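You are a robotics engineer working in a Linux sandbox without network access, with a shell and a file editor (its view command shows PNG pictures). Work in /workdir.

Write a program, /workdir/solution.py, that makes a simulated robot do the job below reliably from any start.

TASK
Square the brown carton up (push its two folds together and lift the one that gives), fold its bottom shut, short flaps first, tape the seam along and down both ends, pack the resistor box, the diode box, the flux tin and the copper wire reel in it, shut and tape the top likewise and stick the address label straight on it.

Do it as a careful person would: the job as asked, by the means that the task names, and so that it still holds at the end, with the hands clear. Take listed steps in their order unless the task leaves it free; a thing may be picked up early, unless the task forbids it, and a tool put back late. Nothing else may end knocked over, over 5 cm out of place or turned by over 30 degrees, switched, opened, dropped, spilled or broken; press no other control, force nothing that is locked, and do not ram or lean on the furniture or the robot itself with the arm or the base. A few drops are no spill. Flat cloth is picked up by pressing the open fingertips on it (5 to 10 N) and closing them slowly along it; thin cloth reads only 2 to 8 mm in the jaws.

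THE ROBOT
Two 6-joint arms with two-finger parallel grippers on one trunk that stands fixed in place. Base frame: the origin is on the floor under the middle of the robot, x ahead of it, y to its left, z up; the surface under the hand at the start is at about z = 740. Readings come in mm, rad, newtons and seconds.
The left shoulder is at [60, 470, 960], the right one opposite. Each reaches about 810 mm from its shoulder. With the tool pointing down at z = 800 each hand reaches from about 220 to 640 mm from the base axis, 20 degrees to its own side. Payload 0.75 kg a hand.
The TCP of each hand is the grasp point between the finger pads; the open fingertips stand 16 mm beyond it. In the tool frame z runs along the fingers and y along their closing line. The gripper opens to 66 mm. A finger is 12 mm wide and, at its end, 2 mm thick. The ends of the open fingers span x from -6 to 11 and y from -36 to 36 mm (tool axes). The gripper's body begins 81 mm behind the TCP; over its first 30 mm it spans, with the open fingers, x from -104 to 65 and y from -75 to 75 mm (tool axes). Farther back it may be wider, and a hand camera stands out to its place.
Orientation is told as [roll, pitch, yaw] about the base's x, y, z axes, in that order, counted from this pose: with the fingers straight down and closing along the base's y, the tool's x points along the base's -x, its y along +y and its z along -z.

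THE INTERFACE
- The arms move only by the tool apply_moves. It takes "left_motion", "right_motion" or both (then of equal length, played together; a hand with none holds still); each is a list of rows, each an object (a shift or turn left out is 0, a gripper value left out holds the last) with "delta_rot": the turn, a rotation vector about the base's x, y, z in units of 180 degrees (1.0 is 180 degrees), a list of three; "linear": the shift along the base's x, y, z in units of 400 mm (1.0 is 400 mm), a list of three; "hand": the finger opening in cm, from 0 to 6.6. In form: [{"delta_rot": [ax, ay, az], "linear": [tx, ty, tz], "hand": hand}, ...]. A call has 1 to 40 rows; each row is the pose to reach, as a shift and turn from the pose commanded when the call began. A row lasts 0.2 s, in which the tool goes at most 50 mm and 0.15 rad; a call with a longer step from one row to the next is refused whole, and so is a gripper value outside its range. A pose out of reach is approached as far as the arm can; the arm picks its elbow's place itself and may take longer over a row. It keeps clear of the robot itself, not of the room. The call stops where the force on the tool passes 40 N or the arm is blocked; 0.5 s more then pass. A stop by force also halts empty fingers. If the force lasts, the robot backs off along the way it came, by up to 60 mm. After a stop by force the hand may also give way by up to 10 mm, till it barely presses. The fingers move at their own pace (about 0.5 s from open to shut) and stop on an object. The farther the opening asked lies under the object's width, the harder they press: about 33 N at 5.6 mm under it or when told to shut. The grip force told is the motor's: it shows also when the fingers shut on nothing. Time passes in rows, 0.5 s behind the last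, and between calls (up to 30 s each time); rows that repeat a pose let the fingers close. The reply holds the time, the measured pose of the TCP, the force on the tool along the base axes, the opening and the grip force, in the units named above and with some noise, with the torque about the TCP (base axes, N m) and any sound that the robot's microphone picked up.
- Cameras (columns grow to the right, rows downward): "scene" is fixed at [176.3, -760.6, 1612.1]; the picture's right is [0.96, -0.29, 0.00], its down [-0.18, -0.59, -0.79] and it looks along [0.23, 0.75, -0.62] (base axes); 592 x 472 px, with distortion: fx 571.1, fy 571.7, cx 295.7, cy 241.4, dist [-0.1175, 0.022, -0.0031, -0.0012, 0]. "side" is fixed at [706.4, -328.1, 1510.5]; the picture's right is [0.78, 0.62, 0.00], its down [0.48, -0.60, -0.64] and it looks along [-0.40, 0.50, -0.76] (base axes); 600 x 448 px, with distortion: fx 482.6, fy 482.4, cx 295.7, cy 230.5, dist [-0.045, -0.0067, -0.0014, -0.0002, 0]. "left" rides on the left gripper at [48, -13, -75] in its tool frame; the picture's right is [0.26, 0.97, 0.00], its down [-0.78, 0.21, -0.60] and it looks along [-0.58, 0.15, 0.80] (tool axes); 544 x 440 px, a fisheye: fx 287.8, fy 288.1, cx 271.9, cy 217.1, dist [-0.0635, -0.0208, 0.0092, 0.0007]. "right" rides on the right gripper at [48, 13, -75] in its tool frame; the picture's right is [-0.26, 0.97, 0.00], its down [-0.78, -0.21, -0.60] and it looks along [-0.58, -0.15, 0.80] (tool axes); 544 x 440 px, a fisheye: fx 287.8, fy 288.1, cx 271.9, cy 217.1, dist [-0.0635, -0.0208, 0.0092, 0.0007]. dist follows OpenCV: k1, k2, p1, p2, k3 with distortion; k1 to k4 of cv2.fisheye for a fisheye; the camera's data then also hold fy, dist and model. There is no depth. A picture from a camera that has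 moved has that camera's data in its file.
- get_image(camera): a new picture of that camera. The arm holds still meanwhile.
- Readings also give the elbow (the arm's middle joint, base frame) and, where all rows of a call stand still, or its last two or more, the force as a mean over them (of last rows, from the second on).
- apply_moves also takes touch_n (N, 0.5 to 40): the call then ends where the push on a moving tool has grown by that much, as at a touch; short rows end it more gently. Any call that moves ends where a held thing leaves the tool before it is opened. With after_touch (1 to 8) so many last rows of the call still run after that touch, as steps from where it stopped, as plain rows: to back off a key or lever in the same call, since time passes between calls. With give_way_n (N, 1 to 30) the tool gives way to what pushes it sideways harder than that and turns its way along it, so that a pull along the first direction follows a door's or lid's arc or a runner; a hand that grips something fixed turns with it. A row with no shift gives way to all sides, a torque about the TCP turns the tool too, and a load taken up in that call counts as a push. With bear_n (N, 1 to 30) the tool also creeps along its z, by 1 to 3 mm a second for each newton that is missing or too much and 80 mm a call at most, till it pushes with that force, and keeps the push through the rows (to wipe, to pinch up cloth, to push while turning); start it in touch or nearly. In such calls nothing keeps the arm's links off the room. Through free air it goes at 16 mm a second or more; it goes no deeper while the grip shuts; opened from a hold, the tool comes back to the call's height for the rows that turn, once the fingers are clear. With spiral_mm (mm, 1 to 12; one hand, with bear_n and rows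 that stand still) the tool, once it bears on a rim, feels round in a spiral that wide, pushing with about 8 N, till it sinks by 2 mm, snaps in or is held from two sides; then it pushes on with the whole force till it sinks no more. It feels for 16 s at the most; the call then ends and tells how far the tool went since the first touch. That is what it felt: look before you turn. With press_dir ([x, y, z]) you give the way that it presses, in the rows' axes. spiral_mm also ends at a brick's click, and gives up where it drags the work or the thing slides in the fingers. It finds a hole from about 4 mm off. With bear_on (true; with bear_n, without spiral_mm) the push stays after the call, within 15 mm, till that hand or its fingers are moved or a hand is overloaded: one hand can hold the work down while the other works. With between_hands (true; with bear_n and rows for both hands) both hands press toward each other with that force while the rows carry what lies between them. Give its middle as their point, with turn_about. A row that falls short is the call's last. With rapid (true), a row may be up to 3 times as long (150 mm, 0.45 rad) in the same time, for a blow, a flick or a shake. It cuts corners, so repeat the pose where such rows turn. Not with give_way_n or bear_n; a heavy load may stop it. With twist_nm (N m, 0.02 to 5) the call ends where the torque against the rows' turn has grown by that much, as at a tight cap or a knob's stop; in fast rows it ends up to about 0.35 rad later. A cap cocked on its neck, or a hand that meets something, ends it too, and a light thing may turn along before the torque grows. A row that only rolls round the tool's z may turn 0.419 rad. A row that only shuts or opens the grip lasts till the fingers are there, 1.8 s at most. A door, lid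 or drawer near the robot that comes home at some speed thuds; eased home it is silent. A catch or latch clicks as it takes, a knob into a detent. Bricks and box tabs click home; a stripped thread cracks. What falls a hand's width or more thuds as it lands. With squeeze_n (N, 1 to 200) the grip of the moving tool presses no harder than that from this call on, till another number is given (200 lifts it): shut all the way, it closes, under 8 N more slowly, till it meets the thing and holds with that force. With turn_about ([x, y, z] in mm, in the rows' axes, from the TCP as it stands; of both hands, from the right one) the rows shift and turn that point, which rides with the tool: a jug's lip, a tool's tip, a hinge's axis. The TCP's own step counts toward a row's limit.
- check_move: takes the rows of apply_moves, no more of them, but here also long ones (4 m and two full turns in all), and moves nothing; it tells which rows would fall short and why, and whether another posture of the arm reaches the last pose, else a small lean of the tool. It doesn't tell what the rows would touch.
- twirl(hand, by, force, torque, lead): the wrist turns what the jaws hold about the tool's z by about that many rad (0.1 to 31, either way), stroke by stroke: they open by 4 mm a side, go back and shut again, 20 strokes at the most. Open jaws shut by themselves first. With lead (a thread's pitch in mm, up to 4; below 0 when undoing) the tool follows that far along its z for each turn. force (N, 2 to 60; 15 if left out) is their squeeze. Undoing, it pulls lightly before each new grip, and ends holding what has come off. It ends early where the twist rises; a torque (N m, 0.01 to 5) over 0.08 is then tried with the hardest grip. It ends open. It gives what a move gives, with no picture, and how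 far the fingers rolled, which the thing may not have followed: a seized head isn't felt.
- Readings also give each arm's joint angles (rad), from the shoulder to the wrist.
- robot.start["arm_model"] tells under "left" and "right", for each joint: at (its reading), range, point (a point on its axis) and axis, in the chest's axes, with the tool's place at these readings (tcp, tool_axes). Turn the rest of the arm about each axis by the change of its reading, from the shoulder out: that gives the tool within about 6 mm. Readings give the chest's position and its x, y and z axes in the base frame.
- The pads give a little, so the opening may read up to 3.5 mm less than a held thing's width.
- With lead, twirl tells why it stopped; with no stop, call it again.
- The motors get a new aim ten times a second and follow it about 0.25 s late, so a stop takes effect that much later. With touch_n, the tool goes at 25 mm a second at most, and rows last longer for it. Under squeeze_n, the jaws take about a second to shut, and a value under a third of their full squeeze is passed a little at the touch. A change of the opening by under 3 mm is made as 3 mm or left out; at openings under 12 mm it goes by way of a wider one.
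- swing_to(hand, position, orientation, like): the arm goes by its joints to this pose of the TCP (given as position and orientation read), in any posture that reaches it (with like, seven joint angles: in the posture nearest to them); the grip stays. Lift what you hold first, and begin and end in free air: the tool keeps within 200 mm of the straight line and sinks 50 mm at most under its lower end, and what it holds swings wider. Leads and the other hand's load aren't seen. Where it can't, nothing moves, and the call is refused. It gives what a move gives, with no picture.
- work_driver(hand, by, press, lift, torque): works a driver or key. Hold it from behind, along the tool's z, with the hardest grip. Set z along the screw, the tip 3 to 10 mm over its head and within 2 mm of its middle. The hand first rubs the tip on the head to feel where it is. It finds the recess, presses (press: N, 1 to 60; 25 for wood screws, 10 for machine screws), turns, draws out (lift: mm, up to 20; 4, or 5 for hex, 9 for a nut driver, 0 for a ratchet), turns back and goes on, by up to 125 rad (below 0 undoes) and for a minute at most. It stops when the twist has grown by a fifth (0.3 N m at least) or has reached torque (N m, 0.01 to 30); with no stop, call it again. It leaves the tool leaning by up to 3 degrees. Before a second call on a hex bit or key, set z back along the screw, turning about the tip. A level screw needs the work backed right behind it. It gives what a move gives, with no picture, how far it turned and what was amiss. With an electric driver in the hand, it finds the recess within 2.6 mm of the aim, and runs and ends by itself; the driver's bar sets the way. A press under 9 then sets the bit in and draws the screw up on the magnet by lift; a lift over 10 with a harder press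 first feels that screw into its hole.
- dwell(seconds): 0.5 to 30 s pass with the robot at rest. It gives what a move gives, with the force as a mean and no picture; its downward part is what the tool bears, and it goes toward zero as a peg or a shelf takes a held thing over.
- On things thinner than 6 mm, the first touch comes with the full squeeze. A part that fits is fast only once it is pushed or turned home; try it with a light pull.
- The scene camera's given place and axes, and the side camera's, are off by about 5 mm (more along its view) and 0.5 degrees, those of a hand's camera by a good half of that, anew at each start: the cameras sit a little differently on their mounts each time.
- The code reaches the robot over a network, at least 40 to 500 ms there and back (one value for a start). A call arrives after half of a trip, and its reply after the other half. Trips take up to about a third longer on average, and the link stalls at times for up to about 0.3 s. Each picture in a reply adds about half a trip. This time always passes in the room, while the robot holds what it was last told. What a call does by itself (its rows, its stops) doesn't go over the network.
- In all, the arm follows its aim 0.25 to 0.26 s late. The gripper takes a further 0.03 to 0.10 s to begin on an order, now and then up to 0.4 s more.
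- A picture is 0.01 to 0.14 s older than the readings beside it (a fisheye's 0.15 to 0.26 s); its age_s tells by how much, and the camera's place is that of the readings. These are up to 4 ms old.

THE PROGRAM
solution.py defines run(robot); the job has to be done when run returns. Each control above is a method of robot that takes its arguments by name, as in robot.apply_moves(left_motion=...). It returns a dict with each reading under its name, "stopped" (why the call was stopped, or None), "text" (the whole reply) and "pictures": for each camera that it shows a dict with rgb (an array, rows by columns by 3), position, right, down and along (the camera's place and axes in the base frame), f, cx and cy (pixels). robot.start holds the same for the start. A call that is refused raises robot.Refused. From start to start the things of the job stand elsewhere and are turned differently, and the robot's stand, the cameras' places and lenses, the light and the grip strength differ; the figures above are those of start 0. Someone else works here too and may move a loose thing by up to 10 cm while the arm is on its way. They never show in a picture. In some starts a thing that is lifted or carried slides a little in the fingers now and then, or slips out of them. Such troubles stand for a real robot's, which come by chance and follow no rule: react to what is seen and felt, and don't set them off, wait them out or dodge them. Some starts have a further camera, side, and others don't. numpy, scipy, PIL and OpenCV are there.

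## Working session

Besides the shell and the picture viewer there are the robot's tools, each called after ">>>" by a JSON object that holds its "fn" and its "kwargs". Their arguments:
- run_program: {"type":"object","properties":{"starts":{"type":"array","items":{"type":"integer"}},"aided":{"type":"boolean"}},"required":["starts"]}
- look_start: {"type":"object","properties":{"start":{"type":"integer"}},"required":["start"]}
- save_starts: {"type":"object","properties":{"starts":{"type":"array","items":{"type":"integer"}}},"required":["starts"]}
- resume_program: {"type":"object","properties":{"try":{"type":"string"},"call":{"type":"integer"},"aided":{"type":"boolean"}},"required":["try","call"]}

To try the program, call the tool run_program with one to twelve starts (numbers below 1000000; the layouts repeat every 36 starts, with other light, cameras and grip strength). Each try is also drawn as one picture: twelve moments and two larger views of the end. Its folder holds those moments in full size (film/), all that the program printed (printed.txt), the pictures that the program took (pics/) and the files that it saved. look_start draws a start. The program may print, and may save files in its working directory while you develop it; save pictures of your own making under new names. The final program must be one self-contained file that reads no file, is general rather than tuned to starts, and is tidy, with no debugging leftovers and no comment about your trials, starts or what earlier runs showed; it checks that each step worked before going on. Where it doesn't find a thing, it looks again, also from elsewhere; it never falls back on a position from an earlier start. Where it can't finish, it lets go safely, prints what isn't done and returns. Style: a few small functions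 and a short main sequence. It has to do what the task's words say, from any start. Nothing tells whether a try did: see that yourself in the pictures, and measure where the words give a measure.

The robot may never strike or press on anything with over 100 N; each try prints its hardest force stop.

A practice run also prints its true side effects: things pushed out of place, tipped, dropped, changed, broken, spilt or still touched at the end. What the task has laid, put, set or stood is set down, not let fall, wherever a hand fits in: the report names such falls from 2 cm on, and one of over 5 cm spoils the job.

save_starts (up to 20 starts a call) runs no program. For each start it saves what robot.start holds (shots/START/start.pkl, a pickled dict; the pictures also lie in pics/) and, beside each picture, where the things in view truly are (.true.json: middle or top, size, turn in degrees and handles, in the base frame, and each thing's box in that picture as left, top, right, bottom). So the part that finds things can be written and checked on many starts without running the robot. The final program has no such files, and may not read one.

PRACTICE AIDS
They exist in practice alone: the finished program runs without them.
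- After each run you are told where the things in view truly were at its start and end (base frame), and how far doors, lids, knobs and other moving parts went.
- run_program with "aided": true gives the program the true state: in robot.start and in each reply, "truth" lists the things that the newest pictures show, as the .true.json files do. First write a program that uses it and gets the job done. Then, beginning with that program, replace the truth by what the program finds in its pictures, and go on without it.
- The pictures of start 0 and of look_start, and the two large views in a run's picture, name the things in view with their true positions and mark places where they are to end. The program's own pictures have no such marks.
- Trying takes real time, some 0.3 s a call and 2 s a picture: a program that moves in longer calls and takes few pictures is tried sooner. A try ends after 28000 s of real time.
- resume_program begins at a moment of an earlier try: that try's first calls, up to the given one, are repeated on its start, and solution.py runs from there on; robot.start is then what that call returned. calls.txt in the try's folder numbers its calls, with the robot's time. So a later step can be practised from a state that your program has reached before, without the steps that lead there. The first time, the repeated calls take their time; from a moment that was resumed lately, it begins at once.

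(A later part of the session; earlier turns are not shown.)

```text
start 2006: the program ran to its end; ended at 1693 s after 786 calls; force stops 0; side effects: none; picture: runs/117_start2006/film.png
truly, at the start (base frame, mm): resistor box middle [296.0, 47.0, 755.0], turned -65.0 degrees; brown carton inside top [386.0, 372.0, 818.0], turned -86.0 degrees; diode box middle [401.0, 43.0, 754.0], turned 1.0 degrees; flux tin middle [446.0, -40.0, 753.0], turned 83.0 degrees; copper wire reel middle [353.0, -50.0, 756.0], turned 106.0 degrees; address label middle [530.0, -24.0, 815.0], turned -89.0 degrees; brown carton right bottom flap middle [359.0, 185.0, 744.0], turned to -0.0 degrees (shut 90.0, open 0.0); brown carton back bottom flap middle [352.0, 220.0, 751.0], turned to 0.0 degrees (shut 90.0, open 0.0); black banana plug middle [329.0, -142.0, 746.0], turned 90.0 degrees; blue banana plug middle [391.0, -139.0, 746.0], turned 90.0 degrees; green banana plug middle [298.0, -175.0, 746.0], turned 90.0 degrees; brown carton right wall middle [443.0, 191.0, 744.0], turned to 2.0 degrees (shut 90.0, open 0.0); red banana plug middle [360.0, -177.0, 746.0], turned 90.0 degrees; brown carton back wall middle [441.0, 226.0, 751.0], turned to 178.0 degrees (shut 90.0, open 0.0); brown carton left bottom flap middle [344.0, 405.0, 748.0], turned to 0.0 degrees (shut 90.0, open 0.0); yellow banana plug middle [422.0, -173.0, 746.0], turned 90.0 degrees
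truly, at the end (base frame, mm): brown carton middle [421.0, 120.0, 792.0], turned -146.0 degrees; address label middle [394.0, 151.0, 845.0], turned -58.0 degrees; green banana plug middle [298.0, -175.0, 746.0], turned 90.0 degrees; red banana plug middle [360.0, -177.0, 746.0], turned 90.0 degrees; brown carton back top flap middle [352.0, 213.0, 843.0], turned to 90.1 degrees (shut 90.0, open 0.0); black banana plug middle [329.0, -142.0, 746.0], turned 90.0 degrees; brown carton left top flap middle [438.0, 222.0, 834.0], turned to 98.0 degrees (shut 90.0, open 0.0); yellow banana plug middle [422.0, -173.0, 746.0], turned 90.0 degrees; brown carton back wall middle [331.0, 244.0, 792.0], turned to 92.6 degrees (shut 90.0, open 0.0); blue banana plug middle [391.0, -139.0, 746.0], turned 90.0 degrees; brown carton left wall middle [469.0, 245.0, 792.0], turned to 87.4 degrees (shut 90.0, open 0.0); brown carton front top flap middle [400.0, 152.0, 843.0], turned to 90.6 degrees (shut 90.0, open 0.0); brown carton right top flap middle [314.0, 142.0, 834.0], turned to 97.1 degrees (shut 90.0, open 0.0); red tape gun middle [458.0, 583.0, 769.0], turned -1.0 degrees; brown carton right wall middle [283.0, 120.0, 792.0], turned to 87.4 degrees (shut 90.0, open 0.0); wiring chart middle [687.0, -340.0, 894.0], turned -90.0 degrees
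truly, parts that move: brown carton right bottom flap turns from 90 (shut) to 0 (open) degrees: -0 at the start, -0 to 165.7 on the way, 89.8 at the end; brown carton back bottom flap turns from 90 (shut) to 0 (open) degrees: 0 at the start, -7.5 to 90.6 on the way, 90 at the end; brown carton right wall turns from 90 (shut) to 0 (open) degrees: 2 at the start, 2 to 135 on the way, 87.4 at the end; brown carton back wall turns from 90 (shut) to 0 (open) degrees: 178 at the start, 45 to 178 on the way, 92.6 at the end; brown carton left bottom flap turns from 90 (shut) to 0 (open) degrees: 0 at the start, 0 to 166.7 on the way, 89.7 at the end; brown carton front bottom flap turns from 90 (shut) to 0 (open) degrees: 0 at the start, -1.5 to 90.5 on the way, 90 at the end; brown carton left wall turns from 90 (shut) to 0 (open) degrees: 2 at the start, 2 to 135 on the way, 87.4 at the end; brown carton right top flap turns from 90 (shut) to 0 (open) degrees: -0 at the start, -0 to 165 on the way, 97.1 at the end
350 rips [2, 4, 1, 1, 3, 5, 1, 1, 2]
381 bare []
724 rips [4, 1, 1, 2, 5, 2, 3]
753 bare []
786 DONE t1692

start 2007: the program ran to its end; ended at 1578 s after 773 calls; force stops 0; side effects: none; picture: runs/117_start2007/film.png
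truly, at the start (base frame, mm): resistor box middle [334.0, 86.0, 755.0], turned -73.0 degrees; brown carton inside top [496.0, 320.0, 818.0], turned -85.0 degrees; diode box middle [425.0, 26.0, 754.0], turned -120.0 degrees; flux tin middle [442.0, -86.0, 753.0], turned 62.0 degrees; copper wire reel middle [322.0, -114.0, 756.0], turned -93.0 degrees; address label middle [555.0, -63.0, 815.0], turned -88.0 degrees; brown carton left bottom flap middle [452.0, 351.0, 748.0], turned to 0.0 degrees (shut 90.0, open 0.0); brown carton front bottom flap middle [451.0, 316.0, 742.0], turned to 0.0 degrees (shut 90.0, open 0.0); red tape gun middle [437.0, 543.0, 769.0], turned -3.0 degrees; brown carton left wall middle [537.0, 359.0, 748.0], turned to 2.0 degrees (shut 90.0, open 0.0); black banana plug middle [329.0, -192.0, 746.0], turned 90.0 degrees; blue banana plug middle [391.0, -189.0, 746.0], turned 90.0 degrees; brown carton left top flap middle [621.0, 367.0, 748.0], turned to 0.0 degrees (shut 90.0, open 0.0); brown carton right bottom flap middle [472.0, 132.0, 744.0], turned to -0.0 degrees (shut 90.0, open 0.0); green banana plug middle [298.0, -225.0, 746.0], turned 90.0 degrees; brown carton back bottom flap middle [465.0, 167.0, 751.0], turned to 0.0 degrees (shut 90.0, open 0.0)
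truly, at the end (base frame, mm): brown carton middle [429.0, 119.0, 792.0], turned -147.0 degrees; address label middle [401.0, 152.0, 845.0], turned -57.0 degrees; green banana plug middle [298.0, -225.0, 746.0], turned 90.0 degrees; red banana plug middle [360.0, -227.0, 746.0], turned 90.0 degrees; black banana plug middle [329.0, -192.0, 746.0], turned 90.0 degrees; brown carton back top flap middle [360.0, 212.0, 843.0], turned to 90.2 degrees (shut 90.0, open 0.0); blue banana plug middle [391.0, -189.0, 746.0], turned 90.0 degrees; yellow banana plug middle [422.0, -223.0, 746.0], turned 90.0 degrees; brown carton left top flap middle [446.0, 221.0, 835.0], turned to 96.6 degrees (shut 90.0, open 0.0); brown carton back wall middle [339.0, 244.0, 792.0], turned to 92.5 degrees (shut 90.0, open 0.0); red tape gun middle [442.0, 540.0, 769.0], turned -3.0 degrees; brown carton left wall middle [477.0, 243.0, 792.0], turned to 87.5 degrees (shut 90.0, open 0.0); brown carton front top flap middle [408.0, 151.0, 843.0], turned to 90.5 degrees (shut 90.0, open 0.0); brown carton right top flap middle [321.0, 142.0, 834.0], turned to 97.0 degrees (shut 90.0, open 0.0); brown carton right wall middle [290.0, 120.0, 792.0], turned to 87.5 degrees (shut 90.0, open 0.0); wiring chart middle [687.0, -390.0, 894.0], turned -90.0 degrees
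truly, parts that move: brown carton left bottom flap turns from 90 (shut) to 0 (open) degrees: 0 at the start, 0 to 163.2 on the way, 89.7 at the end; brown carton front bottom flap turns from 90 (shut) to 0 (open) degrees: 0 at the start, -1.5 to 90.5 on the way, 90 at the end; brown carton left wall turns from 90 (shut) to 0 (open) degrees: 2 at the start, 2 to 135 on the way, 87.5 at the end; brown carton left top flap turns from 90 (shut) to 0 (open) degrees: 0 at the start, -5.8 to 165.7 on the way, 96.6 at the end; brown carton right bottom flap turns from 90 (shut) to 0 (open) degrees: -0 at the start, -0 to 166.3 on the way, 89.7 at the end; brown carton back bottom flap turns from 90 (shut) to 0 (open) degrees: 0 at the start, -6.8 to 90.6 on the way, 90 at the end; brown carton right wall turns from 90 (shut) to 0 (open) degrees: 2 at the start, 2 to 135 on the way, 87.5 at the end; brown carton back wall turns from 90 (shut) to 0 (open) degrees: 178 at the start, 45 to 178 on the way, 92.5 at the end
324 rips [3, 1, 2, 5, 2, 2]
352 bare []
712 rips [4, 1, 2, 5, 2, 3, 1]
741 bare []
773 DONE t1577

start 2008: the program ran to its end; ended at 1944 s after 880 calls; force stops 1, the hardest at 40 N; side effects: none; picture: runs/117_start2008/film.png
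truly, at the start (base frame, mm): resistor box middle [319.0, -6.0, 755.0], turned -98.0 degrees; brown carton inside top [458.0, 327.0, 818.0], turned -114.0 degrees; diode box middle [448.0, 5.0, 754.0], turned -107.0 degrees; flux tin middle [433.0, -108.0, 753.0], turned 84.0 degrees; copper wire reel middle [314.0, -115.0, 756.0], turned -93.0 degrees; address label middle [549.0, -23.0, 815.0], turned -100.0 degrees; brown carton back bottom flap middle [358.0, 207.0, 751.0], turned to 0.0 degrees (shut 90.0, open 0.0); black banana plug middle [329.0, -191.0, 746.0], turned 90.0 degrees; brown carton right bottom flap middle [348.0, 173.0, 744.0], turned to -0.0 degrees (shut 90.0, open 0.0); brown carton back wall middle [440.0, 171.0, 751.0], turned to 178.0 degrees (shut 90.0, open 0.0); blue banana plug middle [391.0, -188.0, 746.0], turned 90.0 degrees; green banana plug middle [298.0, -224.0, 746.0], turned 90.0 degrees; brown carton front bottom flap middle [418.0, 344.0, 742.0], turned to 0.0 degrees (shut 90.0, open 0.0); red banana plug middle [360.0, -226.0, 746.0], turned 90.0 degrees; brown carton right wall middle [426.0, 139.0, 744.0], turned to 2.0 degrees (shut 90.0, open 0.0); brown carton left bottom flap middle [436.0, 375.0, 748.0], turned to 0.0 degrees (shut 90.0, open 0.0)
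truly, at the end (base frame, mm): brown carton middle [417.0, 130.0, 792.0], turned -145.0 degrees; address label middle [388.0, 163.0, 845.0], turned -54.0 degrees; green banana plug middle [298.0, -224.0, 746.0], turned 90.0 degrees; red banana plug middle [360.0, -226.0, 746.0], turned 90.0 degrees; black banana plug middle [329.0, -191.0, 746.0], turned 90.0 degrees; blue banana plug middle [391.0, -188.0, 746.0], turned 90.0 degrees; yellow banana plug middle [422.0, -222.0, 746.0], turned 90.0 degrees; brown carton back top flap middle [345.0, 221.0, 843.0], turned to 90.2 degrees (shut 90.0, open 0.0); brown carton left top flap middle [431.0, 232.0, 835.0], turned to 96.2 degrees (shut 90.0, open 0.0); brown carton back wall middle [323.0, 252.0, 792.0], turned to 92.6 degrees (shut 90.0, open 0.0); red tape gun middle [450.0, 540.0, 769.0], turned -2.0 degrees; brown carton left wall middle [461.0, 256.0, 792.0], turned to 87.4 degrees (shut 90.0, open 0.0); brown carton front top flap middle [395.0, 161.0, 843.0], turned to 90.5 degrees (shut 90.0, open 0.0); brown carton right top flap middle [309.0, 149.0, 834.0], turned to 97.6 degrees (shut 90.0, open 0.0); brown carton right wall middle [279.0, 126.0, 792.0], turned to 87.4 degrees (shut 90.0, open 0.0); wiring chart middle [688.0, -390.0, 894.0], turned -90.0 degrees
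truly, parts that move: brown carton back bottom flap turns from 90 (shut) to 0 (open) degrees: 0 at the start, -5.9 to 90.6 on the way, 90 at the end; brown carton right bottom flap turns from 90 (shut) to 0 (open) degrees: -0 at the start, -0 to 163.4 on the way, 89.7 at the end; brown carton back wall turns from 90 (shut) to 0 (open) degrees: 178 at the start, 45 to 178 on the way, 92.6 at the end; brown carton front bottom flap turns from 90 (shut) to 0 (open) degrees: 0 at the start, -0.9 to 90.5 on the way, 90 at the end; brown carton right wall turns from 90 (shut) to 0 (open) degrees: 2 at the start, 2 to 135 on the way, 87.4 at the end; brown carton left bottom flap turns from 90 (shut) to 0 (open) degrees: 0 at the start, 0 to 169.2 on the way, 89.7 at the end; brown carton back top flap turns from 90 (shut) to 0 (open) degrees: 0 at the start, -98.3 to 90.5 on the way, 90.2 at the end; brown carton right top flap turns from 90 (shut) to 0 (open) degrees: -0 at the start, -0 to 163.2 on the way, 97.6 at the end
185 square the carton up: stopped in row 5 (left hand): the force on the tool passed its limit at 40 N (the readings are from after the stop); the commanded pose is now the measured one
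399 rips [2, 5, 1, 1, 2, 4, 1, 1, 2]
426 bare []
818 rips [4, 1, 2, 4, 2, 3, 1]
848 bare []
880 DONE t1944

start 2009: the program ran to its end; ended at 1743 s after 858 calls; force stops 0; side effects: none; picture: runs/117_start2009/film.png
truly, at the start (base frame, mm): resistor box middle [361.0, 56.0, 755.0], turned -94.0 degrees; brown carton inside top [401.0, 371.0, 818.0], turned -95.0 degrees; diode box middle [473.0, 37.0, 754.0], turned 172.0 degrees; flux tin middle [427.0, -40.0, 753.0], turned -179.0 degrees; copper wire reel middle [340.0, -59.0, 756.0], turned 142.0 degrees; address label middle [586.0, 70.0, 815.0], turned -88.0 degrees; black banana plug middle [379.0, -141.0, 746.0], turned 90.0 degrees; blue banana plug middle [441.0, -138.0, 746.0], turned 90.0 degrees; brown carton left bottom flap middle [364.0, 410.0, 748.0], turned to 0.0 degrees (shut 90.0, open 0.0); brown carton front bottom flap middle [357.0, 375.0, 742.0], turned to 0.0 degrees (shut 90.0, open 0.0); green banana plug middle [348.0, -174.0, 746.0], turned 90.0 degrees; brown carton right bottom flap middle [344.0, 190.0, 744.0], turned to -0.0 degrees (shut 90.0, open 0.0); red banana plug middle [410.0, -176.0, 746.0], turned 90.0 degrees; brown carton right wall middle [428.0, 182.0, 744.0], turned to 2.0 degrees (shut 90.0, open 0.0); brown carton left wall middle [449.0, 402.0, 748.0], turned to 2.0 degrees (shut 90.0, open 0.0); yellow banana plug middle [472.0, -172.0, 746.0], turned 90.0 degrees
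truly, at the end (base frame, mm): brown carton middle [426.0, 125.0, 792.0], turned -146.0 degrees; address label middle [398.0, 157.0, 845.0], turned -56.0 degrees; green banana plug middle [348.0, -174.0, 746.0], turned 90.0 degrees; brown carton back top flap middle [355.0, 217.0, 843.0], turned to 90.2 degrees (shut 90.0, open 0.0); red banana plug middle [410.0, -176.0, 746.0], turned 90.0 degrees; black banana plug middle [379.0, -141.0, 746.0], turned 90.0 degrees; brown carton left top flap middle [442.0, 227.0, 834.0], turned to 97.3 degrees (shut 90.0, open 0.0); brown carton back wall middle [334.0, 248.0, 792.0], turned to 92.6 degrees (shut 90.0, open 0.0); blue banana plug middle [441.0, -138.0, 746.0], turned 90.0 degrees; yellow banana plug middle [472.0, -172.0, 746.0], turned 90.0 degrees; brown carton left wall middle [472.0, 250.0, 792.0], turned to 87.4 degrees (shut 90.0, open 0.0); brown carton front top flap middle [404.0, 157.0, 843.0], turned to 90.5 degrees (shut 90.0, open 0.0); brown carton right top flap middle [318.0, 146.0, 835.0], turned to 95.7 degrees (shut 90.0, open 0.0); red tape gun middle [500.0, 597.0, 769.0], turned -1.0 degrees; brown carton right wall middle [287.0, 124.0, 792.0], turned to 87.4 degrees (shut 90.0, open 0.0)
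truly, parts that move: brown carton left bottom flap turns from 90 (shut) to 0 (open) degrees: 0 at the start, 0 to 162.6 on the way, 89.7 at the end; brown carton front bottom flap turns from 90 (shut) to 0 (open) degrees: 0 at the start, -1.5 to 90.5 on the way, 90 at the end; brown carton right bottom flap turns from 90 (shut) to 0 (open) degrees: -0 at the start, -0 to 163.5 on the way, 89.7 at the end; brown carton right wall turns from 90 (shut) to 0 (open) degrees: 2 at the start, 2 to 135 on the way, 87.4 at the end; brown carton left wall turns from 90 (shut) to 0 (open) degrees: 2 at the start, 2 to 135 on the way, 87.4 at the end; brown carton back bottom flap turns from 90 (shut) to 0 (open) degrees: 0 at the start, -6.2 to 90.5 on the way, 90 at the end; brown carton back wall turns from 90 (shut) to 0 (open) degrees: 178 at the start, 45 to 178 on the way, 92.6 at the end; brown carton right top flap turns from 90 (shut) to 0 (open) degrees: -0 at the start, -0 to 163.1 on the way, 95.7 at the end
327 rips [3, 1, 1, 5, 2, 2]
336 put the tape gun back: stopped in row 6 (left hand): the held thing left the tool; the commanded pose is now the measured one
394 bare []
479 pack the goods: stopped in row 4 (left hand): the held thing left the tool; the commanded pose is now the measured one
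576 pack the goods: it is not in the fingers
798 rips [5, 1, 2, 4, 2, 3, 1]
827 bare []
858 DONE t1743

start 2010: the program ran to its end; ended at 1807 s after 780 calls; force stops 0; side effects: none; picture: runs/117_start2010/film.png
truly, at the start (base frame, mm): resistor box middle [329.0, 52.0, 755.0], turned -59.0 degrees; brown carton inside top [404.0, 347.0, 818.0], turned -80.0 degrees; diode box middle [458.0, 30.0, 754.0], turned -137.0 degrees; flux tin middle [467.0, -88.0, 753.0], turned -10.0 degrees; copper wire reel middle [306.0, -117.0, 756.0], turned -105.0 degrees; address label middle [569.0, -45.0, 815.0], turned -95.0 degrees; brown carton left bottom flap middle [358.0, 375.0, 748.0], turned to 0.0 degrees (shut 90.0, open 0.0); brown carton front bottom flap middle [360.0, 339.0, 742.0], turned to 0.0 degrees (shut 90.0, open 0.0); brown carton left wall middle [442.0, 389.0, 748.0], turned to 2.0 degrees (shut 90.0, open 0.0); brown carton back bottom flap middle [385.0, 192.0, 751.0], turned to 0.0 degrees (shut 90.0, open 0.0); black banana plug middle [329.0, -192.0, 746.0], turned 90.0 degrees; brown carton back wall middle [473.0, 206.0, 751.0], turned to 178.0 degrees (shut 90.0, open 0.0); brown carton left top flap middle [526.0, 403.0, 748.0], turned to 0.0 degrees (shut 90.0, open 0.0); red tape gun middle [431.0, 553.0, 769.0], turned -2.0 degrees; blue banana plug middle [391.0, -189.0, 746.0], turned 90.0 degrees; green banana plug middle [298.0, -225.0, 746.0], turned 90.0 degrees
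truly, at the end (base frame, mm): brown carton middle [422.0, 119.0, 792.0], turned -147.0 degrees; address label middle [395.0, 153.0, 845.0], turned -56.0 degrees; green banana plug middle [298.0, -225.0, 746.0], turned 90.0 degrees; red banana plug middle [360.0, -227.0, 746.0], turned 90.0 degrees; black banana plug middle [329.0, -192.0, 746.0], turned 90.0 degrees; blue banana plug middle [391.0, -191.0, 746.0], turned 90.0 degrees; yellow banana plug middle [422.0, -223.0, 746.0], turned 90.0 degrees; brown carton back top flap middle [354.0, 212.0, 843.0], turned to 90.0 degrees (shut 90.0, open 0.0); brown carton left top flap middle [440.0, 221.0, 836.0], turned to 95.2 degrees (shut 90.0, open 0.0); brown carton back wall middle [333.0, 245.0, 792.0], turned to 92.5 degrees (shut 90.0, open 0.0); red tape gun middle [429.0, 551.0, 769.0], turned -1.0 degrees; brown carton left wall middle [471.0, 243.0, 792.0], turned to 87.5 degrees (shut 90.0, open 0.0); brown carton front top flap middle [401.0, 151.0, 843.0], turned to 90.5 degrees (shut 90.0, open 0.0); brown carton right top flap middle [315.0, 143.0, 836.0], turned to 94.7 degrees (shut 90.0, open 0.0); brown carton right wall middle [284.0, 121.0, 792.0], turned to 87.5 degrees (shut 90.0, open 0.0); wiring chart middle [687.0, -390.0, 894.0], turned -90.0 degrees
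truly, parts that move: brown carton left bottom flap turns from 90 (shut) to 0 (open) degrees: 0 at the start, 0 to 163.6 on the way, 89.7 at the end; brown carton front bottom flap turns from 90 (shut) to 0 (open) degrees: 0 at the start, -2.7 to 90.5 on the way, 90 at the end; brown carton left wall turns from 90 (shut) to 0 (open) degrees: 2 at the start, 2 to 135 on the way, 87.5 at the end; brown carton back bottom flap turns from 90 (shut) to 0 (open) degrees: 0 at the start, -5.4 to 90.5 on the way, 90 at the end; brown carton back wall turns from 90 (shut) to 0 (open) degrees: 178 at the start, 45 to 178 on the way, 92.5 at the end; brown carton left top flap turns from 90 (shut) to 0 (open) degrees: 0 at the start, -3.5 to 159.5 on the way, 95.2 at the end; brown carton right wall turns from 90 (shut) to 0 (open) degrees: 2 at the start, 2 to 135 on the way, 87.5 at the end; brown carton back top flap turns from 90 (shut) to 0 (open) degrees: -0 at the start, -94.8 to 90.4 on the way, 90 at the end
99 move the resistor box out of the way: it is not in the fingers
347 rips [3, 1, 1, 5, 2, 2]
375 bare []
720 rips [2, 4, 1, 1, 5, 2, 1]
748 bare []
780 DONE t1807

start 2011: the program ran to its end; ended at 1656 s after 850 calls; force stops 0; side effects: none; picture: runs/117_start2011/film.png
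truly, at the start (base frame, mm): resistor box middle [322.0, 62.0, 755.0], turned 129.0 degrees; brown carton inside top [340.0, 382.0, 818.0], turned -100.0 degrees; diode box middle [412.0, 45.0, 754.0], turned -89.0 degrees; flux tin middle [540.0, 206.0, 753.0], turned -61.0 degrees; copper wire reel middle [398.0, -35.0, 756.0], turned 98.0 degrees; address label middle [521.0, 40.0, 815.0], turned -92.0 degrees; brown carton right bottom flap middle [269.0, 206.0, 744.0], turned to -0.0 degrees (shut 90.0, open 0.0); brown carton right wall middle [353.0, 192.0, 744.0], turned to 2.0 degrees (shut 90.0, open 0.0); brown carton back bottom flap middle [272.0, 241.0, 751.0], turned to 0.0 degrees (shut 90.0, open 0.0); brown carton back wall middle [359.0, 226.0, 751.0], turned to 178.0 degrees (shut 90.0, open 0.0); brown carton right top flap middle [437.0, 178.0, 744.0], turned to -0.0 degrees (shut 90.0, open 0.0); black banana plug middle [329.0, -141.0, 746.0], turned 90.0 degrees; brown carton left bottom flap middle [306.0, 423.0, 748.0], turned to 0.0 degrees (shut 90.0, open 0.0); brown carton front bottom flap middle [297.0, 389.0, 742.0], turned to 0.0 degrees (shut 90.0, open 0.0); blue banana plug middle [391.0, -138.0, 746.0], turned 90.0 degrees; brown carton left wall middle [390.0, 409.0, 748.0], turned to 2.0 degrees (shut 90.0, open 0.0)
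truly, at the end (base frame, mm): brown carton middle [425.0, 125.0, 792.0], turned -148.0 degrees; address label middle [401.0, 158.0, 845.0], turned -57.0 degrees; green banana plug middle [298.0, -174.0, 746.0], turned 90.0 degrees; brown carton back top flap middle [359.0, 219.0, 843.0], turned to 90.3 degrees (shut 90.0, open 0.0); red banana plug middle [360.0, -176.0, 746.0], turned 90.0 degrees; black banana plug middle [329.0, -141.0, 746.0], turned 90.0 degrees; brown carton back wall middle [338.0, 252.0, 792.0], turned to 92.6 degrees (shut 90.0, open 0.0); yellow banana plug middle [422.0, -172.0, 746.0], turned 90.0 degrees; brown carton left top flap middle [446.0, 226.0, 833.0], turned to 99.3 degrees (shut 90.0, open 0.0); blue banana plug middle [391.0, -138.0, 746.0], turned 90.0 degrees; brown carton front top flap middle [405.0, 157.0, 843.0], turned to 90.6 degrees (shut 90.0, open 0.0); brown carton right top flap middle [318.0, 150.0, 833.0], turned to 98.8 degrees (shut 90.0, open 0.0); brown carton left wall middle [477.0, 248.0, 792.0], turned to 87.4 degrees (shut 90.0, open 0.0); red tape gun middle [471.0, 590.0, 769.0], turned -2.0 degrees; brown carton right wall middle [287.0, 129.0, 792.0], turned to 87.4 degrees (shut 90.0, open 0.0); wiring chart middle [688.0, -340.0, 894.0], turned -90.0 degrees
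truly, parts that move: brown carton right bottom flap turns from 90 (shut) to 0 (open) degrees: -0 at the start, -0 to 168 on the way, 89.7 at the end; brown carton right wall turns from 90 (shut) to 0 (open) degrees: 2 at the start, 2 to 135 on the way, 87.4 at the end; brown carton back bottom flap turns from 90 (shut) to 0 (open) degrees: 0 at the start, -7.8 to 90.6 on the way, 90 at the end; brown carton back wall turns from 90 (shut) to 0 (open) degrees: 178 at the start, 45 to 178 on the way, 92.6 at the end; brown carton right top flap turns from 90 (shut) to 0 (open) degrees: -0 at the start, -0 to 165.5 on the way, 98.8 at the end; brown carton left bottom flap turns from 90 (shut) to 0 (open) degrees: 0 at the start, 0 to 167.3 on the way, 89.7 at the end; brown carton front bottom flap turns from 90 (shut) to 0 (open) degrees: 0 at the start, -2.7 to 90.6 on the way, 90 at the end; brown carton left wall turns from 90 (shut) to 0 (open) degrees: 2 at the start, 2 to 135 on the way, 87.4 at the end
395 rips [2, 4, 1, 1, 1, 5, 1, 1, 2]
425 bare []
787 rips [3, 1, 2, 5, 2, 3]
817 bare []
850 DONE t1656
```

```bash
cd /workdir; ./d.sh 117 2008 160 186 | cut -c1-150; sed -n 250,360p src/p4_steps.py
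```

```text
163 park/find_good good diode box TRUE 430,-33,754 y152  GOT 427,-40,754 y150  q69,118 2.3s
163 STAGE 2 square_up(g) t349
164 lay_ready/drag/slide t356 r 291,-300,1027 e-1,0,3 F3,3,2 w65
165 lay_ready/drag/slide t358 l 509,312,853 e1,-1,0 F1,0,1 w20
166 lay_ready/drag/slide t360 l 510,313,770 e1,-2,-2 F2,0,2 w20
167 lay_ready/drag/slide t361 l 512,309,768 e-1,2,0 F-5,2,2 w20
168 lay_ready/drag/slide t362 l 512,310,768 e-1,1,0 F5,-2,-2 w20
169 lay_ready/drag/slide t364 l 505,314,748 e5,-2,0 F-6,2,19 w20
170 lay_ready/drag/slide t369 l 366,345,749 e2,-1,-1 F8,-2,6 w20
171 lay_ready/drag/slide t370 l 369,343,846 e-1,1,2 F0,0,-3 w20
172 lay_ready/find_carton t373 l 347,335,1063 e0,0,2 F0,-1,-2 w66
173 lay_ready/find_carton t377 r 249,52,1006 e2,-1,0 F-2,-7,0 w65
177 lay_ready/find_carton carton TRUE 367,263,746 y-1 llying s2 c0 n0 f0 r0 l0 t1 GOT 372,255,745 y-3 llying s2 c0 n0 f0 r0 l0 q94,88 0.8s
178 cage_folds t385 l 384,458,848 e0,2,-1 F1,1,2 w66
179 cage_folds t389 r 364,47,850 e1,0,-1 F-5,-6,1 w65
180 cage_folds t390 l 385,456,765 e-1,0,-3 F1,1,1 w4 r 365,48,764 e0,2,0 F-1,-1,2 w15
181 cage_folds t392 l 383,456,760 e1,0,1 F2,1,3 w4 r 365,50,765 e-1,-1,0 F-4,-7,2 w15
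182 cage_folds t394 l 380,455,739 e4,-1,0 F-8,4,20 w3 r 364,53,744 e1,-2,-7 F-8,-14,16 w15
183 cage_folds t396 l 380,450,740 e3,-9,-2 F-1,0,-1 w4 r 363,67,744 e2,-1,-4 F0,1,5 w14 stopped in row 5 (left hand): the force on the tool passed its
184 cage_folds t397 l 380,450,740 e0,0,0 F0,1,-1 w4
185 cage_folds t398 r 363,67,744 e0,0,0 F1,1,0 w14
185 PRINT square the carton up: stopped in row 5 (left hand): the force on the tool passed its limit at 40 N (the readings are from after the stop); t
186 withdraw/release t399 l 380,450,740 e0,0,0 F-1,0,-2 w4

# ---------------------------------------------------------------- squaring up

def drag(g, flat, goal):
    """Slide the flat carton under pressing fingertips, so far off its middle that it also turns."""
    def turn_left(y):
        lever, way = flat.R @ (0, y, 0), goal.point(0, y, 0) - flat.point(0, y, 0)
        return abs(goal.yaw - flat.yaw - np.cross(lever, way)[2] / 500)

    y = min(range(-140, 141, 10), key=turn_left)
    slide(g.left, flat.pose((0, y, 3), aim(0, 0)), goal.pose((0, y, 3), aim(0, 0)), 10)
    g.carton = goal.shifted(**flat.shape)


def lay_ready(g):
    for _ in range(5):
        flat, goal = find_carton(g), flat_spot(g)
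        x, y, _ = goal.local(flat.p)
        if abs(x) < 14 and abs(y) < 8 and abs(flat.yaw) < 5:
            return flat
        drag(g, flat, goal)
    raise Setback('the flat carton does not slide into place')


def fold_cage(floor, hand, y, z, tilt=30, heading=85, grip=9.5):
    """Fingertips a little apart: the rear one is on the table when the front one meets the fold's hinge."""
    if hand == LEFT:
        return floor.pose((0, y, z + 4), aim(-90, tilt - 2, -90), vec(3, -5, 16))
    return floor.pose((0, y, z + 9.5), aim(heading, tilt, 90), vec(3, grip, 16))


def cage_folds(g, floor):
    """Feel for the table beside both folds and close in on them. Returns each hand's own floor."""
    def cages(out, left, right):
        return {hand: fold_cage(floors[hand], hand, SIDE[hand] * (185 + out), up)
                for hand, up in zip(HANDS, (left, right))}

    def feel(axis):
        for hand, pose in cages(0, 0, 0).items():
            floors[hand] = floors[hand].shifted(*(g.arms[hand].tip() - pose[0] - pose[1] @ TIP) @ floor.R * axis)

    floors = dict.fromkeys(HANDS, floor)
    g.travel(cages(15, 105, 105))
    g.go(cages(12, 20, 20), width={LEFT: 5, RIGHT: 15}, exact=True)
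    g.left.push = g.right.push = -4 * Z
    g.go(cages(10, -3, -8), mm=5, hold=1)
    feel(Z)
    for narrower in (12, 9, 9):
        g.left.push, g.right.push = floor.R @ (0, -7, -2), floor.R @ (0, 7, -4)
        g.go(cages(6, -1, -3), cages(-4, -1, -3), mm=4, hold=2)
        if norm(g.left.tip() - g.right.tip()) > 372:
            feel(Y)
            return floors
        g.left.push = g.right.push = -2 * Z
        g.go(cages(14, 0, 0), cages(14, 6, 6), mm=5)
        g.go(cages(12, 6, 6), cages(10, -1, -4), width={LEFT: None, RIGHT: narrower}, mm=4, hold=2)
    raise Setback('a fingertip slides over its fold')


def press_folds(g, floors, lift, shear, force, left_tilt=30):
    """Push the folds together along their diagonal, the right one lifted. Returns what is short of it."""
    diagonal = norm(vec(220 + 150 * cos(shear), 150 * sin(shear)))
    span = np.sqrt(diagonal ** 2 - lift ** 2)
    along = floors[LEFT].R @ (0, -span, lift) * force / diagonal
    g.left.push, g.right.push = along * (1, 1, 0), -along * (1, 1, 0.5)
    g.go({LEFT: fold_cage(floors[LEFT], LEFT, span - 185, 2 * (lift > 50), left_tilt),
          RIGHT: fold_cage(floors[RIGHT], RIGHT, -185, lift)}, mm=8, hold=1)
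    return (g.right.error() - g.left.error())[:3] @ floors[LEFT].R[:, 1]


def pop(g, floors):
    """Lift the right fold and push till the carton gives and stands square."""
    for lift, shear, force in ((24, 2, 4), (24, 2, 10), (24, 2, 14), (24, 2, 19), (45, 18, 10)):
        require(press_folds(g, floors, lift, shear, force) > -13, 'a finger has slipped off its fold')
    require(press_folds(g, floors, 72, 29, 6) < 7, 'neither fold gives')
    for way in ((105, 47, 4, 30), (127, 62, 3, 30), (140, 75, 3, 38), (142, 87, 3, 47)):
        press_folds(g, floors, *way)


def overfold(g, floor):
    """Lead the right fold over the top to the creases' stop and ease it back."""
    def arc(shear, up=0):
        return fold_cage(floor, RIGHT, -182 - 150 * cos(shear), 150 * sin(shear) - 13 + up,
                         np.interp(shear, (90, 135), (30, 46)), np.interp(shear, (90, 135), (85, 68)),
                         np.interp(shear, (110, 135), (9.5, 3)))

    g.right.go(arc(90), push=(0, 2, -10), hold=1)
    p, R = g.left.goal
    g.left.go((p + (0, 30, 30), R), (p + (0, 75, 200), R), push=(0, 0, 0))
    for shear in (100, 110, 120, 128, 135, 138):
        g.right.go(arc(shear), push=(0, 3, np.interp(shear, (100, 135), (-10, -4))), mm=8)
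    g.right.go(*[arc(shear, up) for shear, up in ((125, 6), (110, 9), (100, 10), (90, 12), (82, 12))],
               push=(0, 0, 0), mm=6)
    g.right.shift(-10, -30, 40)


@step('square the carton up')
def square_up(g):
    if find_carton(g).shape['shear'] > 72:
        return
    flat = lay_ready(g)
    floors = cage_folds(g, flat.shifted(z=TABLE - flat.p[2]))
    g.carton = flat.shifted(3, -50, 73, shear=83)
    pop(g, floors)
    overfold(g, floors[RIGHT])
    require(find_carton(g).shape['shear'] > 72, 'it has sprung back')


def stand_up(g, grip, slant, goal, swivel):
    """Take the upper flap that points at the robot and stand the carton up by it, clear of the label, at the goal."""
    box = g.carton
```

```bash
cd /workdir; grep -l "held thing left" runs/*/printed.txt runs/*/dev.txt 2>/dev/null | sed 's/.*_start//; s/\/.*//' | sort -n | uniq -c | tr '\n' ';'; echo; sed -n 66,99p src/p4_steps.py; sed -n 113,249p src/p4_steps.py; sed -n 663,697p src/p4_steps.py
```

```text
      2 0;      5 1;      3 2;      2 3;      4 4;      2 5;      3 6;      1 7;      2 8;      1 9;      1 10;     10 11;      1 12;     10 13;      1 14;      4 15;      2 16;      2 17;      2 18;      1 19;      1 20;      3 21;      1 22;      3 23;      3 24;      3 25;      1 26;      1 27;      2 28;      2 29;      2 30;      4 31;      2 32;      1 33;      1 34;      1 35;      1 44;      1 48;      1 49;      1 52;      2 53;      1 62;      1 1008;      1 1009;      7 1010;      3 1011;      1 1017;      1 2000;      1 2001;      1 2002;      1 2003;      1 2004;      1 2005;      1 2006;      1 2007;      1 2008;      2 2009;      1 2010;      1 2011;
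# ---------------------------------------------------------------- the goods

def grasp(good, heading, tilt):
    """The pose that takes a good from above, across its width, toward its far end."""
    length, width, height = good.shape['size']
    ahead = turn(Z, heading) @ ((length - width) / 3 + 5, 0, height / 2 - 14)
    return at(good.p + ahead, aim(heading, tilt))


def behind(pose):
    """Where the hand looks at what it is to take with this pose."""
    return pose[0] - 110 * pose[1][:, 2] + 10 * Z, pose[1]


def fixtures(g):
    """The label, with the space under it, and its feeder."""
    return [block_of(g.label.shifted(x, 0, -38, size=size)) for x, size in ((0, (114, 76, 76)), (26, (120, 118, 76)))]


def obstacles(g, name):
    return [block_of(g.known[other]) for other in g.known if other != name] + fixtures(g) + g.blocks


def best_grasp(hand, good, blocks):
    """The clearance and the heading and tilt of the grasp that has the most room."""
    length, width, _ = good.shape['size']

    def room(heading, tilt):
        pose = grasp(good, heading, tilt)
        reach = min(leeway(inverse(hand, near)) for near in (pose, raised(pose, 110), behind(pose)))
        balls = np.vstack([hand_balls(pose, min(OPEN, width + 18)), hand_balls(behind(pose)) + (0, 0, 0, -10)])
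        return min(clearance(balls, blocks), 12, 400 * reach - 24)

    headings = good.yaw + np.arange(0, 360, 180 if length > width else 15)

def draw_out(g, name):
    """Slide a good away from the label if the open fingers would brush that."""
    good, label = g.known[name], g.label
    if max(best_grasp(hand, good, fixtures(g))[0] for hand in HANDS) < 4:
        top = good.point(0, 0, good.shape['size'][2] / 2 - 2)
        hand, R = max(((hand, aim(label.yaw - 45 * SIDE[hand], 14)) for hand in HANDS),
                      key=lambda way: leeway(inverse(way[0], at(top, way[1]))))
        slide(g.arms[hand], at(top, R), at(top - 35 * label.R[:, 0], R), 6)
        g.survey = None
        find_good(g, name)


def straddle(arm, pose):
    """Lower the open fingers round a good. If one comes down on something, try a little to either side."""
    aside = 0
    for _ in range(3):
        goal = pose[0] + aside * pose[1][:, 1], pose[1]
        arm.go(raised(goal, 35), exact=True)
        arm.go(goal, mm=12)
        if arm.error()[2] > -9:
            return arm.rig.settle(arm.hand)
        aside = -aside or np.copysign(6, -arm.error()[:3] @ pose[1][:, 1])
    raise Setback('a finger comes down on it')


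def pick(g, arm, name):
    """Lift a good, after a last look from just above it."""
    least = min(0, best_grasp(arm.hand, g.known[name], obstacles(g, name))[0]) - 4
    for _ in range(3):
        before = g.known[name]
        room, heading, tilt = best_grasp(arm.hand, before, obstacles(g, name))
        require(room > least, 'it has been moved to where this hand cannot take it')
        g.travel({arm.hand: behind(grasp(before, heading, tilt))}, OPEN)
        good = find_good(g, name, arm)
        swung = (good.yaw - before.yaw + 90) % 180 - 90
        if norm(good.p - before.p) < 15 and abs(swung) < 12:
            break
    else:
        raise Setback('it does not stay in its place')
    pose, width = grasp(good, heading + swung, tilt), good.shape['size'][1]
    g.survey = None
    arm.go(raised(pose, 80), width=min(OPEN, width + 18))
    straddle(arm, pose)
    arm.grip(0)
    require(abs(arm.width() - width) < 6, 'it is not in the fingers')
    g.taken = arm, pose
    arm.go(raised(pose, 110))


def set_down(arm, pose, above):
    arm.travel(raised(pose, above), mm=25)
    arm.go(raised(pose, 45), exact=True)
    arm.go(raised(pose, 1), mm=8, hold=1)
    arm.rig.taken = None
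    arm.grip(min(OPEN, arm.width() + 11), hold=3)
    arm.go(raised(pose, 40), mm=10)
    arm.go(raised(pose, above))


def put_good_back(g):
    if g.taken:
        (arm, pose), g.taken = g.taken, None
        if arm.width() > 20:
            arm.rise(950)
            set_down(arm, pose, 110)


def flat_spot(g):
    """Where the flat carton is opened: as far left as the tape gun leaves room for a finger."""
    return Place((368, min(g.gun.p[1] - 280, 288), 745), 0)


def in_the_way(g, points):
    """Whether any point lies under the flat carton, the finger at its right fold or the standing carton."""
    x, y = (points - flat_spot(g).point(0, -185, 0))[:, :2].T
    corner = 46 + 0.3 * abs(points[:, 0] - 342)
    return np.any(((y > -12) | (abs(x) < 22) & (y > -62) | (points[:, 1] > corner)) & (x < 185))


def is_awkward(g, name):
    """Whether a good is in the way, or hard to take for the left hand, which is to pack it."""
    good = g.known[name]
    return in_the_way(g, outline(good, 0)) or best_grasp(LEFT, good, fixtures(g))[0] < 0


def parking_spot(g, hands, good, toward, others):
    """A hand and the free spot nearest to a point where it can put a good and the left hand can take it."""
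    spots = [Place(g.corner + (x, y, good.p[2]), yaw, **good.shape) for x in range(32, 360, 7)
             for y in range(32, 330, 7) for yaw in (-90, -60, -120, -30, 0, 30)]
    packing = g.carton.shape['closed']
    for spot in sorted(spots, key=lambda spot: norm(spot.p[:2] - toward) + abs(spot.yaw + 80) / 8):
        rim = np.vstack([outline(spot, 5), spot.p])
        balls = np.c_[rim, np.zeros(len(rim))]
        if ((rim > g.corner).all() and (packing or not in_the_way(g, rim)) and clearance(balls, others) > 3
                and clearance(balls, g.blocks) > 20
                and best_grasp(LEFT, spot, others if packing else fixtures(g))[0] > 5):
            for hand in hands:
                if best_grasp(hand, spot, others)[0] > 0:
                    return hand, spot
    return None, None


@step('move the {} out of the way')
def park(g, name, toward=None):
    """Returns False if there is no room for the good as yet."""
    find_goods(g)
    draw_out(g, name)
    good, others = g.known[name], obstacles(g, name)
    room = {hand: min(best_grasp(hand, good, others)[0], 4) for hand in HANDS}
    hands = [hand for hand in HANDS if room[hand] > max(room.values()) - 2]
    hand, spot = parking_spot(g, hands, good, toward or (good.p[0], -150), others)
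    if spot and (norm(spot.p - good.p) > 8 or is_awkward(g, name)):
        pick(g, g.arms[hand], name)
        set_down(g.arms[hand], grasp(spot, *best_grasp(hand, spot, others)[1:]), 110)
        require(norm(find_good(g, name).p - spot.p) < 15, 'it is not where it was put')
    return bool(spot)


@step('find the things')
def find_things(g):
    g.gun_home = find_gun(g)
    find_carton(g)
    find_label(g)
    g.corner = np.min([find_good(g, name).p for name in GOODS], axis=0) * (1, 1, 0) - (48, 50, 0)


def clear_table(g):
    """Park the goods that are in the way, and move the others closer together if they need the room."""
    find_things(g)
    for toward in ((480, -150), (480, -20), (280, -150), (480, -150)):
        for other in sorted(GOODS, key=lambda name: norm(g.known[name].p[:2] - toward)):
            if all([park(g, name) for name in GOODS if is_awkward(g, name)]):
                return
            park(g, other, toward)
    raise Unfinished('make room for the carton')


# Each good's place along the carton, out of the short flaps' sweep, and the long wall that it goes to.
SLOTS = dict(zip(GOODS, ((-34, -1), (34, -1), (-40, 1), (27, 1))))


def pack(g, name):
    (length, width, height), (x, side), box = GOODS[name], SLOTS[name], find_carton(g)
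    pick(g, g.left, name)
    g.left.rise(955)
    tip = x, side * (76 - length / 2 + (length - width) / 3), 748 + height - 14 - box.p[2]
    set_down(g.left, box.pose(tip, turn(Y, -10 * np.sign(x)) @ aim(90 * side - 12 * (side > 0), 20)), 190)
    expect(g)


@step('pack the goods', tries=6)
def pack_goods(g):
    def room(name):
        return min(best_grasp(LEFT, g.known[name], obstacles(g, name))[0], 2)

    while unpacked(g):
        find_goods(g)
        name = max(g.known, key=room)
        if room(name) < 0:
            park(g, name, (390, 10))
        pack(g, name)


def pack_all(g):
    splay(g)
    haul(g, 285, 5)
    pack_goods(g)
    haul(g, 184, 30)


# ---------------------------------------------------------------- taping
```

```bash
cd /workdir; grep -l "held thing left" runs/*/printed.txt | sed 's/runs.//; s/\/.*//' | tr '\n' ' '; echo; sed -n 372,403p src/p1_core.py; grep -n "def unpacked" -B1 -A22 src/p3c_look.py; grep -n "def find_good" -A16 src/p3c_look.py; sed -n 20,50p src/dev.py | cut -c1-220; cat src/p5_main.py
```

```text
019_start13 023_start13 038_start13 045_start13 054_start13 056_start13 074_start13 088_start1 089_start23 089_start25 090_start1 090_start2 090_start6 095_start13 095_start16 095_start21 096_start11 096_start15 097_start11 105_start11 106_start11 107_start30 107_start31 108_start53 109_start1010 109_start1011 109_start1017 110_start1010 110_start1011 114_start1010 116_start1010 117_start2009 
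    def move(self, paths, width=None, mm=30, rad=0.11, hold=0):
        """Lead hands through their lists of poses together, at mm and rad a row."""
        arms = [self.arms[hand] for hand in paths]
        rows = [[arm.told for arm in arms]]
        for goals in zip(*paths.values()):
            legs = [(arm.goal, goal) for arm, goal in zip(arms, goals)]
            count = max(steps_between(*leg, mm, rad) for leg in legs)
            for i in range(1, count + 1):
                jumps = list(zip(rows[-1], [arm.order(blend(*leg, i / count)) for arm, leg in zip(arms, legs)]))
                parts = max(steps_between(*jump, 48, 0.145) for jump in jumps)
                rows += [[blend(*jump, k / parts) for jump in jumps] for k in range(1, parts + 1)]
        rows = rows[1:] + rows[-1:] * hold
        for i in range(0, len(rows), 40):
            self.send(arms, rows[i:i + 40], width if isinstance(width, dict) else dict.fromkeys(paths, width))

    def send(self, arms, rows, widths):
        motions = {}
        for arm, poses in zip(arms, zip(*rows)):
            jaws = {} if widths[arm.hand] is None else {'hand': widths[arm.hand] / 10}
            motions[f'{arm.hand}_motion'] = [
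                dict(linear=list((p - arm.told[0]) / 400), **jaws,
                     delta_rot=list(turn_between(arm.told[1], R) / np.pi)) for p, R in poses]
            arm.told = poses[-1]
        try:
            self.call('apply_moves', **motions)
            if self.last['stopped'] or 'out of reach' in self.last['text']:
                raise Setback(self.last['stopped'] or 'a pose was out of reach')
        except Setback:
            for arm in self.arms.values():
                arm.anchor()
            raise

60-
61:def unpacked(g):
62-    """Strike off the goods that are seen in the carton, and return the rest."""
63-    views = next(looks(g, {LEFT: (find_carton(g).point(0, 0, -20), 260, -40, 0)}))
64-    g.known = {name: good for name, good in g.known.items() if not fit_packed(g, name, views)}
65-    return g.known
66-
67-
68-def find_label(g):
69-    """Look toward the label, and once more if it was not in the middle of the picture."""
70-    for _ in range(2):
71-        point = g.label.p if g.label else vec(555, 0, TABLE + 75)
72-        g.label = first_found('label', lambda views: fit_label(g, views), looks(g, {RIGHT: (point, 300, 45, 20)}))
73-        if norm(g.label.p - point) < 25:
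74-            break
75-    return g.label
76-
77-
78-def find_stuck_label(g):
79-    sights = {LEFT: (g.carton.point(0, -30, 55), 270, -50, 0)}
80-    return first_found('label', lambda views: fit_stuck(g, views), looks(g, sights))
81-
82-
83-def find_gun(g):
50:def find_good(g, name, arm=None):
51-    close = [[look(arm)]] if arm else []
52-    g.known[name] = first_found(name, lambda views: fit_good(g, name, views), itertools.chain(close, survey(g)))
53-    return g.known[name]
54-
55-
56:def find_goods(g):
57-    for name in g.known:
58-        find_good(g, name)
59-
60-
61-def unpacked(g):
62-    """Strike off the goods that are seen in the carton, and return the rest."""
63-    views = next(looks(g, {LEFT: (find_carton(g).point(0, 0, -20), 260, -40, 0)}))
64-    g.known = {name: good for name, good in g.known.items() if not fit_packed(g, name, views)}
65-    return g.known
66-
67-
68-def find_label(g):
69-    """Look toward the label, and once more if it was not in the middle of the picture."""
70-    for _ in range(2):
71-        point = g.label.p if g.label else vec(555, 0, TABLE + 75)
72-        g.label = first_found('label', lambda views: fit_label(g, views), looks(g, {RIGHT: (point, 300, 45, 20)}))
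    t = self.last['text']
    if name != 'get_image' and name != 'dwell':
        extra = ' '.join(l for l in t.split('\n') if 'heard' in l or 'out of reach' in l)
        say('   .', whence(), 't%d' % self.last['t'], *['%s %s e%s F%s w%.0f' % (h[0], I(a_.tip()), I(a_.error()[:3]), I(a_.read('ft_force')), a_.width())
            for h, a_ in self.arms.items() if h + '_motion' in a or a.get('hand') == h], self.last['stopped'] or '', extra)
Rig.call = call
_photograph = photograph
def photograph(arm):
    v = _photograph(arm); v.truth = {t['name']: t for t in arm.rig.last.get('truth', [])}
    v.record = dict(hand=v.hand, q=v.q, picture=arm.rig.last['pictures'][arm.hand], offsets=arm.offsets, mount=arm.mount, call=CALLS[0], width=arm.width(),
                    other={h: (a.joints() + a.offsets, a.width()) for h, a in arm.rig.arms.items()})
    if 'calibrate' in whence(): LOG.append(dict(kind='cal', views=[v.record]))
    return v
def truths(g, views, enough):
    T = {}
    for v in views: T.update(v.truth)
    for c in ('side', 'scene'):
        if enough(T) or not AIDED[0]: break
        if c in CAMS: g.call('get_image', camera=c); T.update({t['name']: t for t in g.last['truth']})
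    return T
def plain(x):
    if isinstance(x, Place): return ('Place', x.p, x.yaw, x.shape)
    if isinstance(x, dict): return {k: plain(v) for k, v in x.items()}
    return x
def rich(x):
    if isinstance(x, tuple) and len(x) == 4 and isinstance(x[0], str): return Place(x[1], x[2], **x[3])
    if isinstance(x, dict): return {k: rich(v) for k, v in x.items()}
    return x
def show(x):
    if x is None: return 'None'
    if isinstance(x, Place): return '%s y%.0f ' % (I(x.p), x.yaw) + ' '.join(k[0] + (v if isinstance(v, str) else '%d' % v) for k, v in x.shape.items() if k != 'size')


# ---------------------------------------------------------------- the job

JOB = (calibrate, clear_table, square_up, stand_on_top, push_shorts_singly, shut, tip_over, stand_on_bottom,
       pack_all, shut, stick_label)


def run(robot):
    g = Rig(robot)
    try:
        for arm in g.arms.values():
            arm.anchor()
        for stage in JOB:
            stage(g)
        g.travel({})
    except (Setback, Unfinished) as what:
        withdraw(g)
        print(f'Not done: {what}, and all that comes after it.')
```

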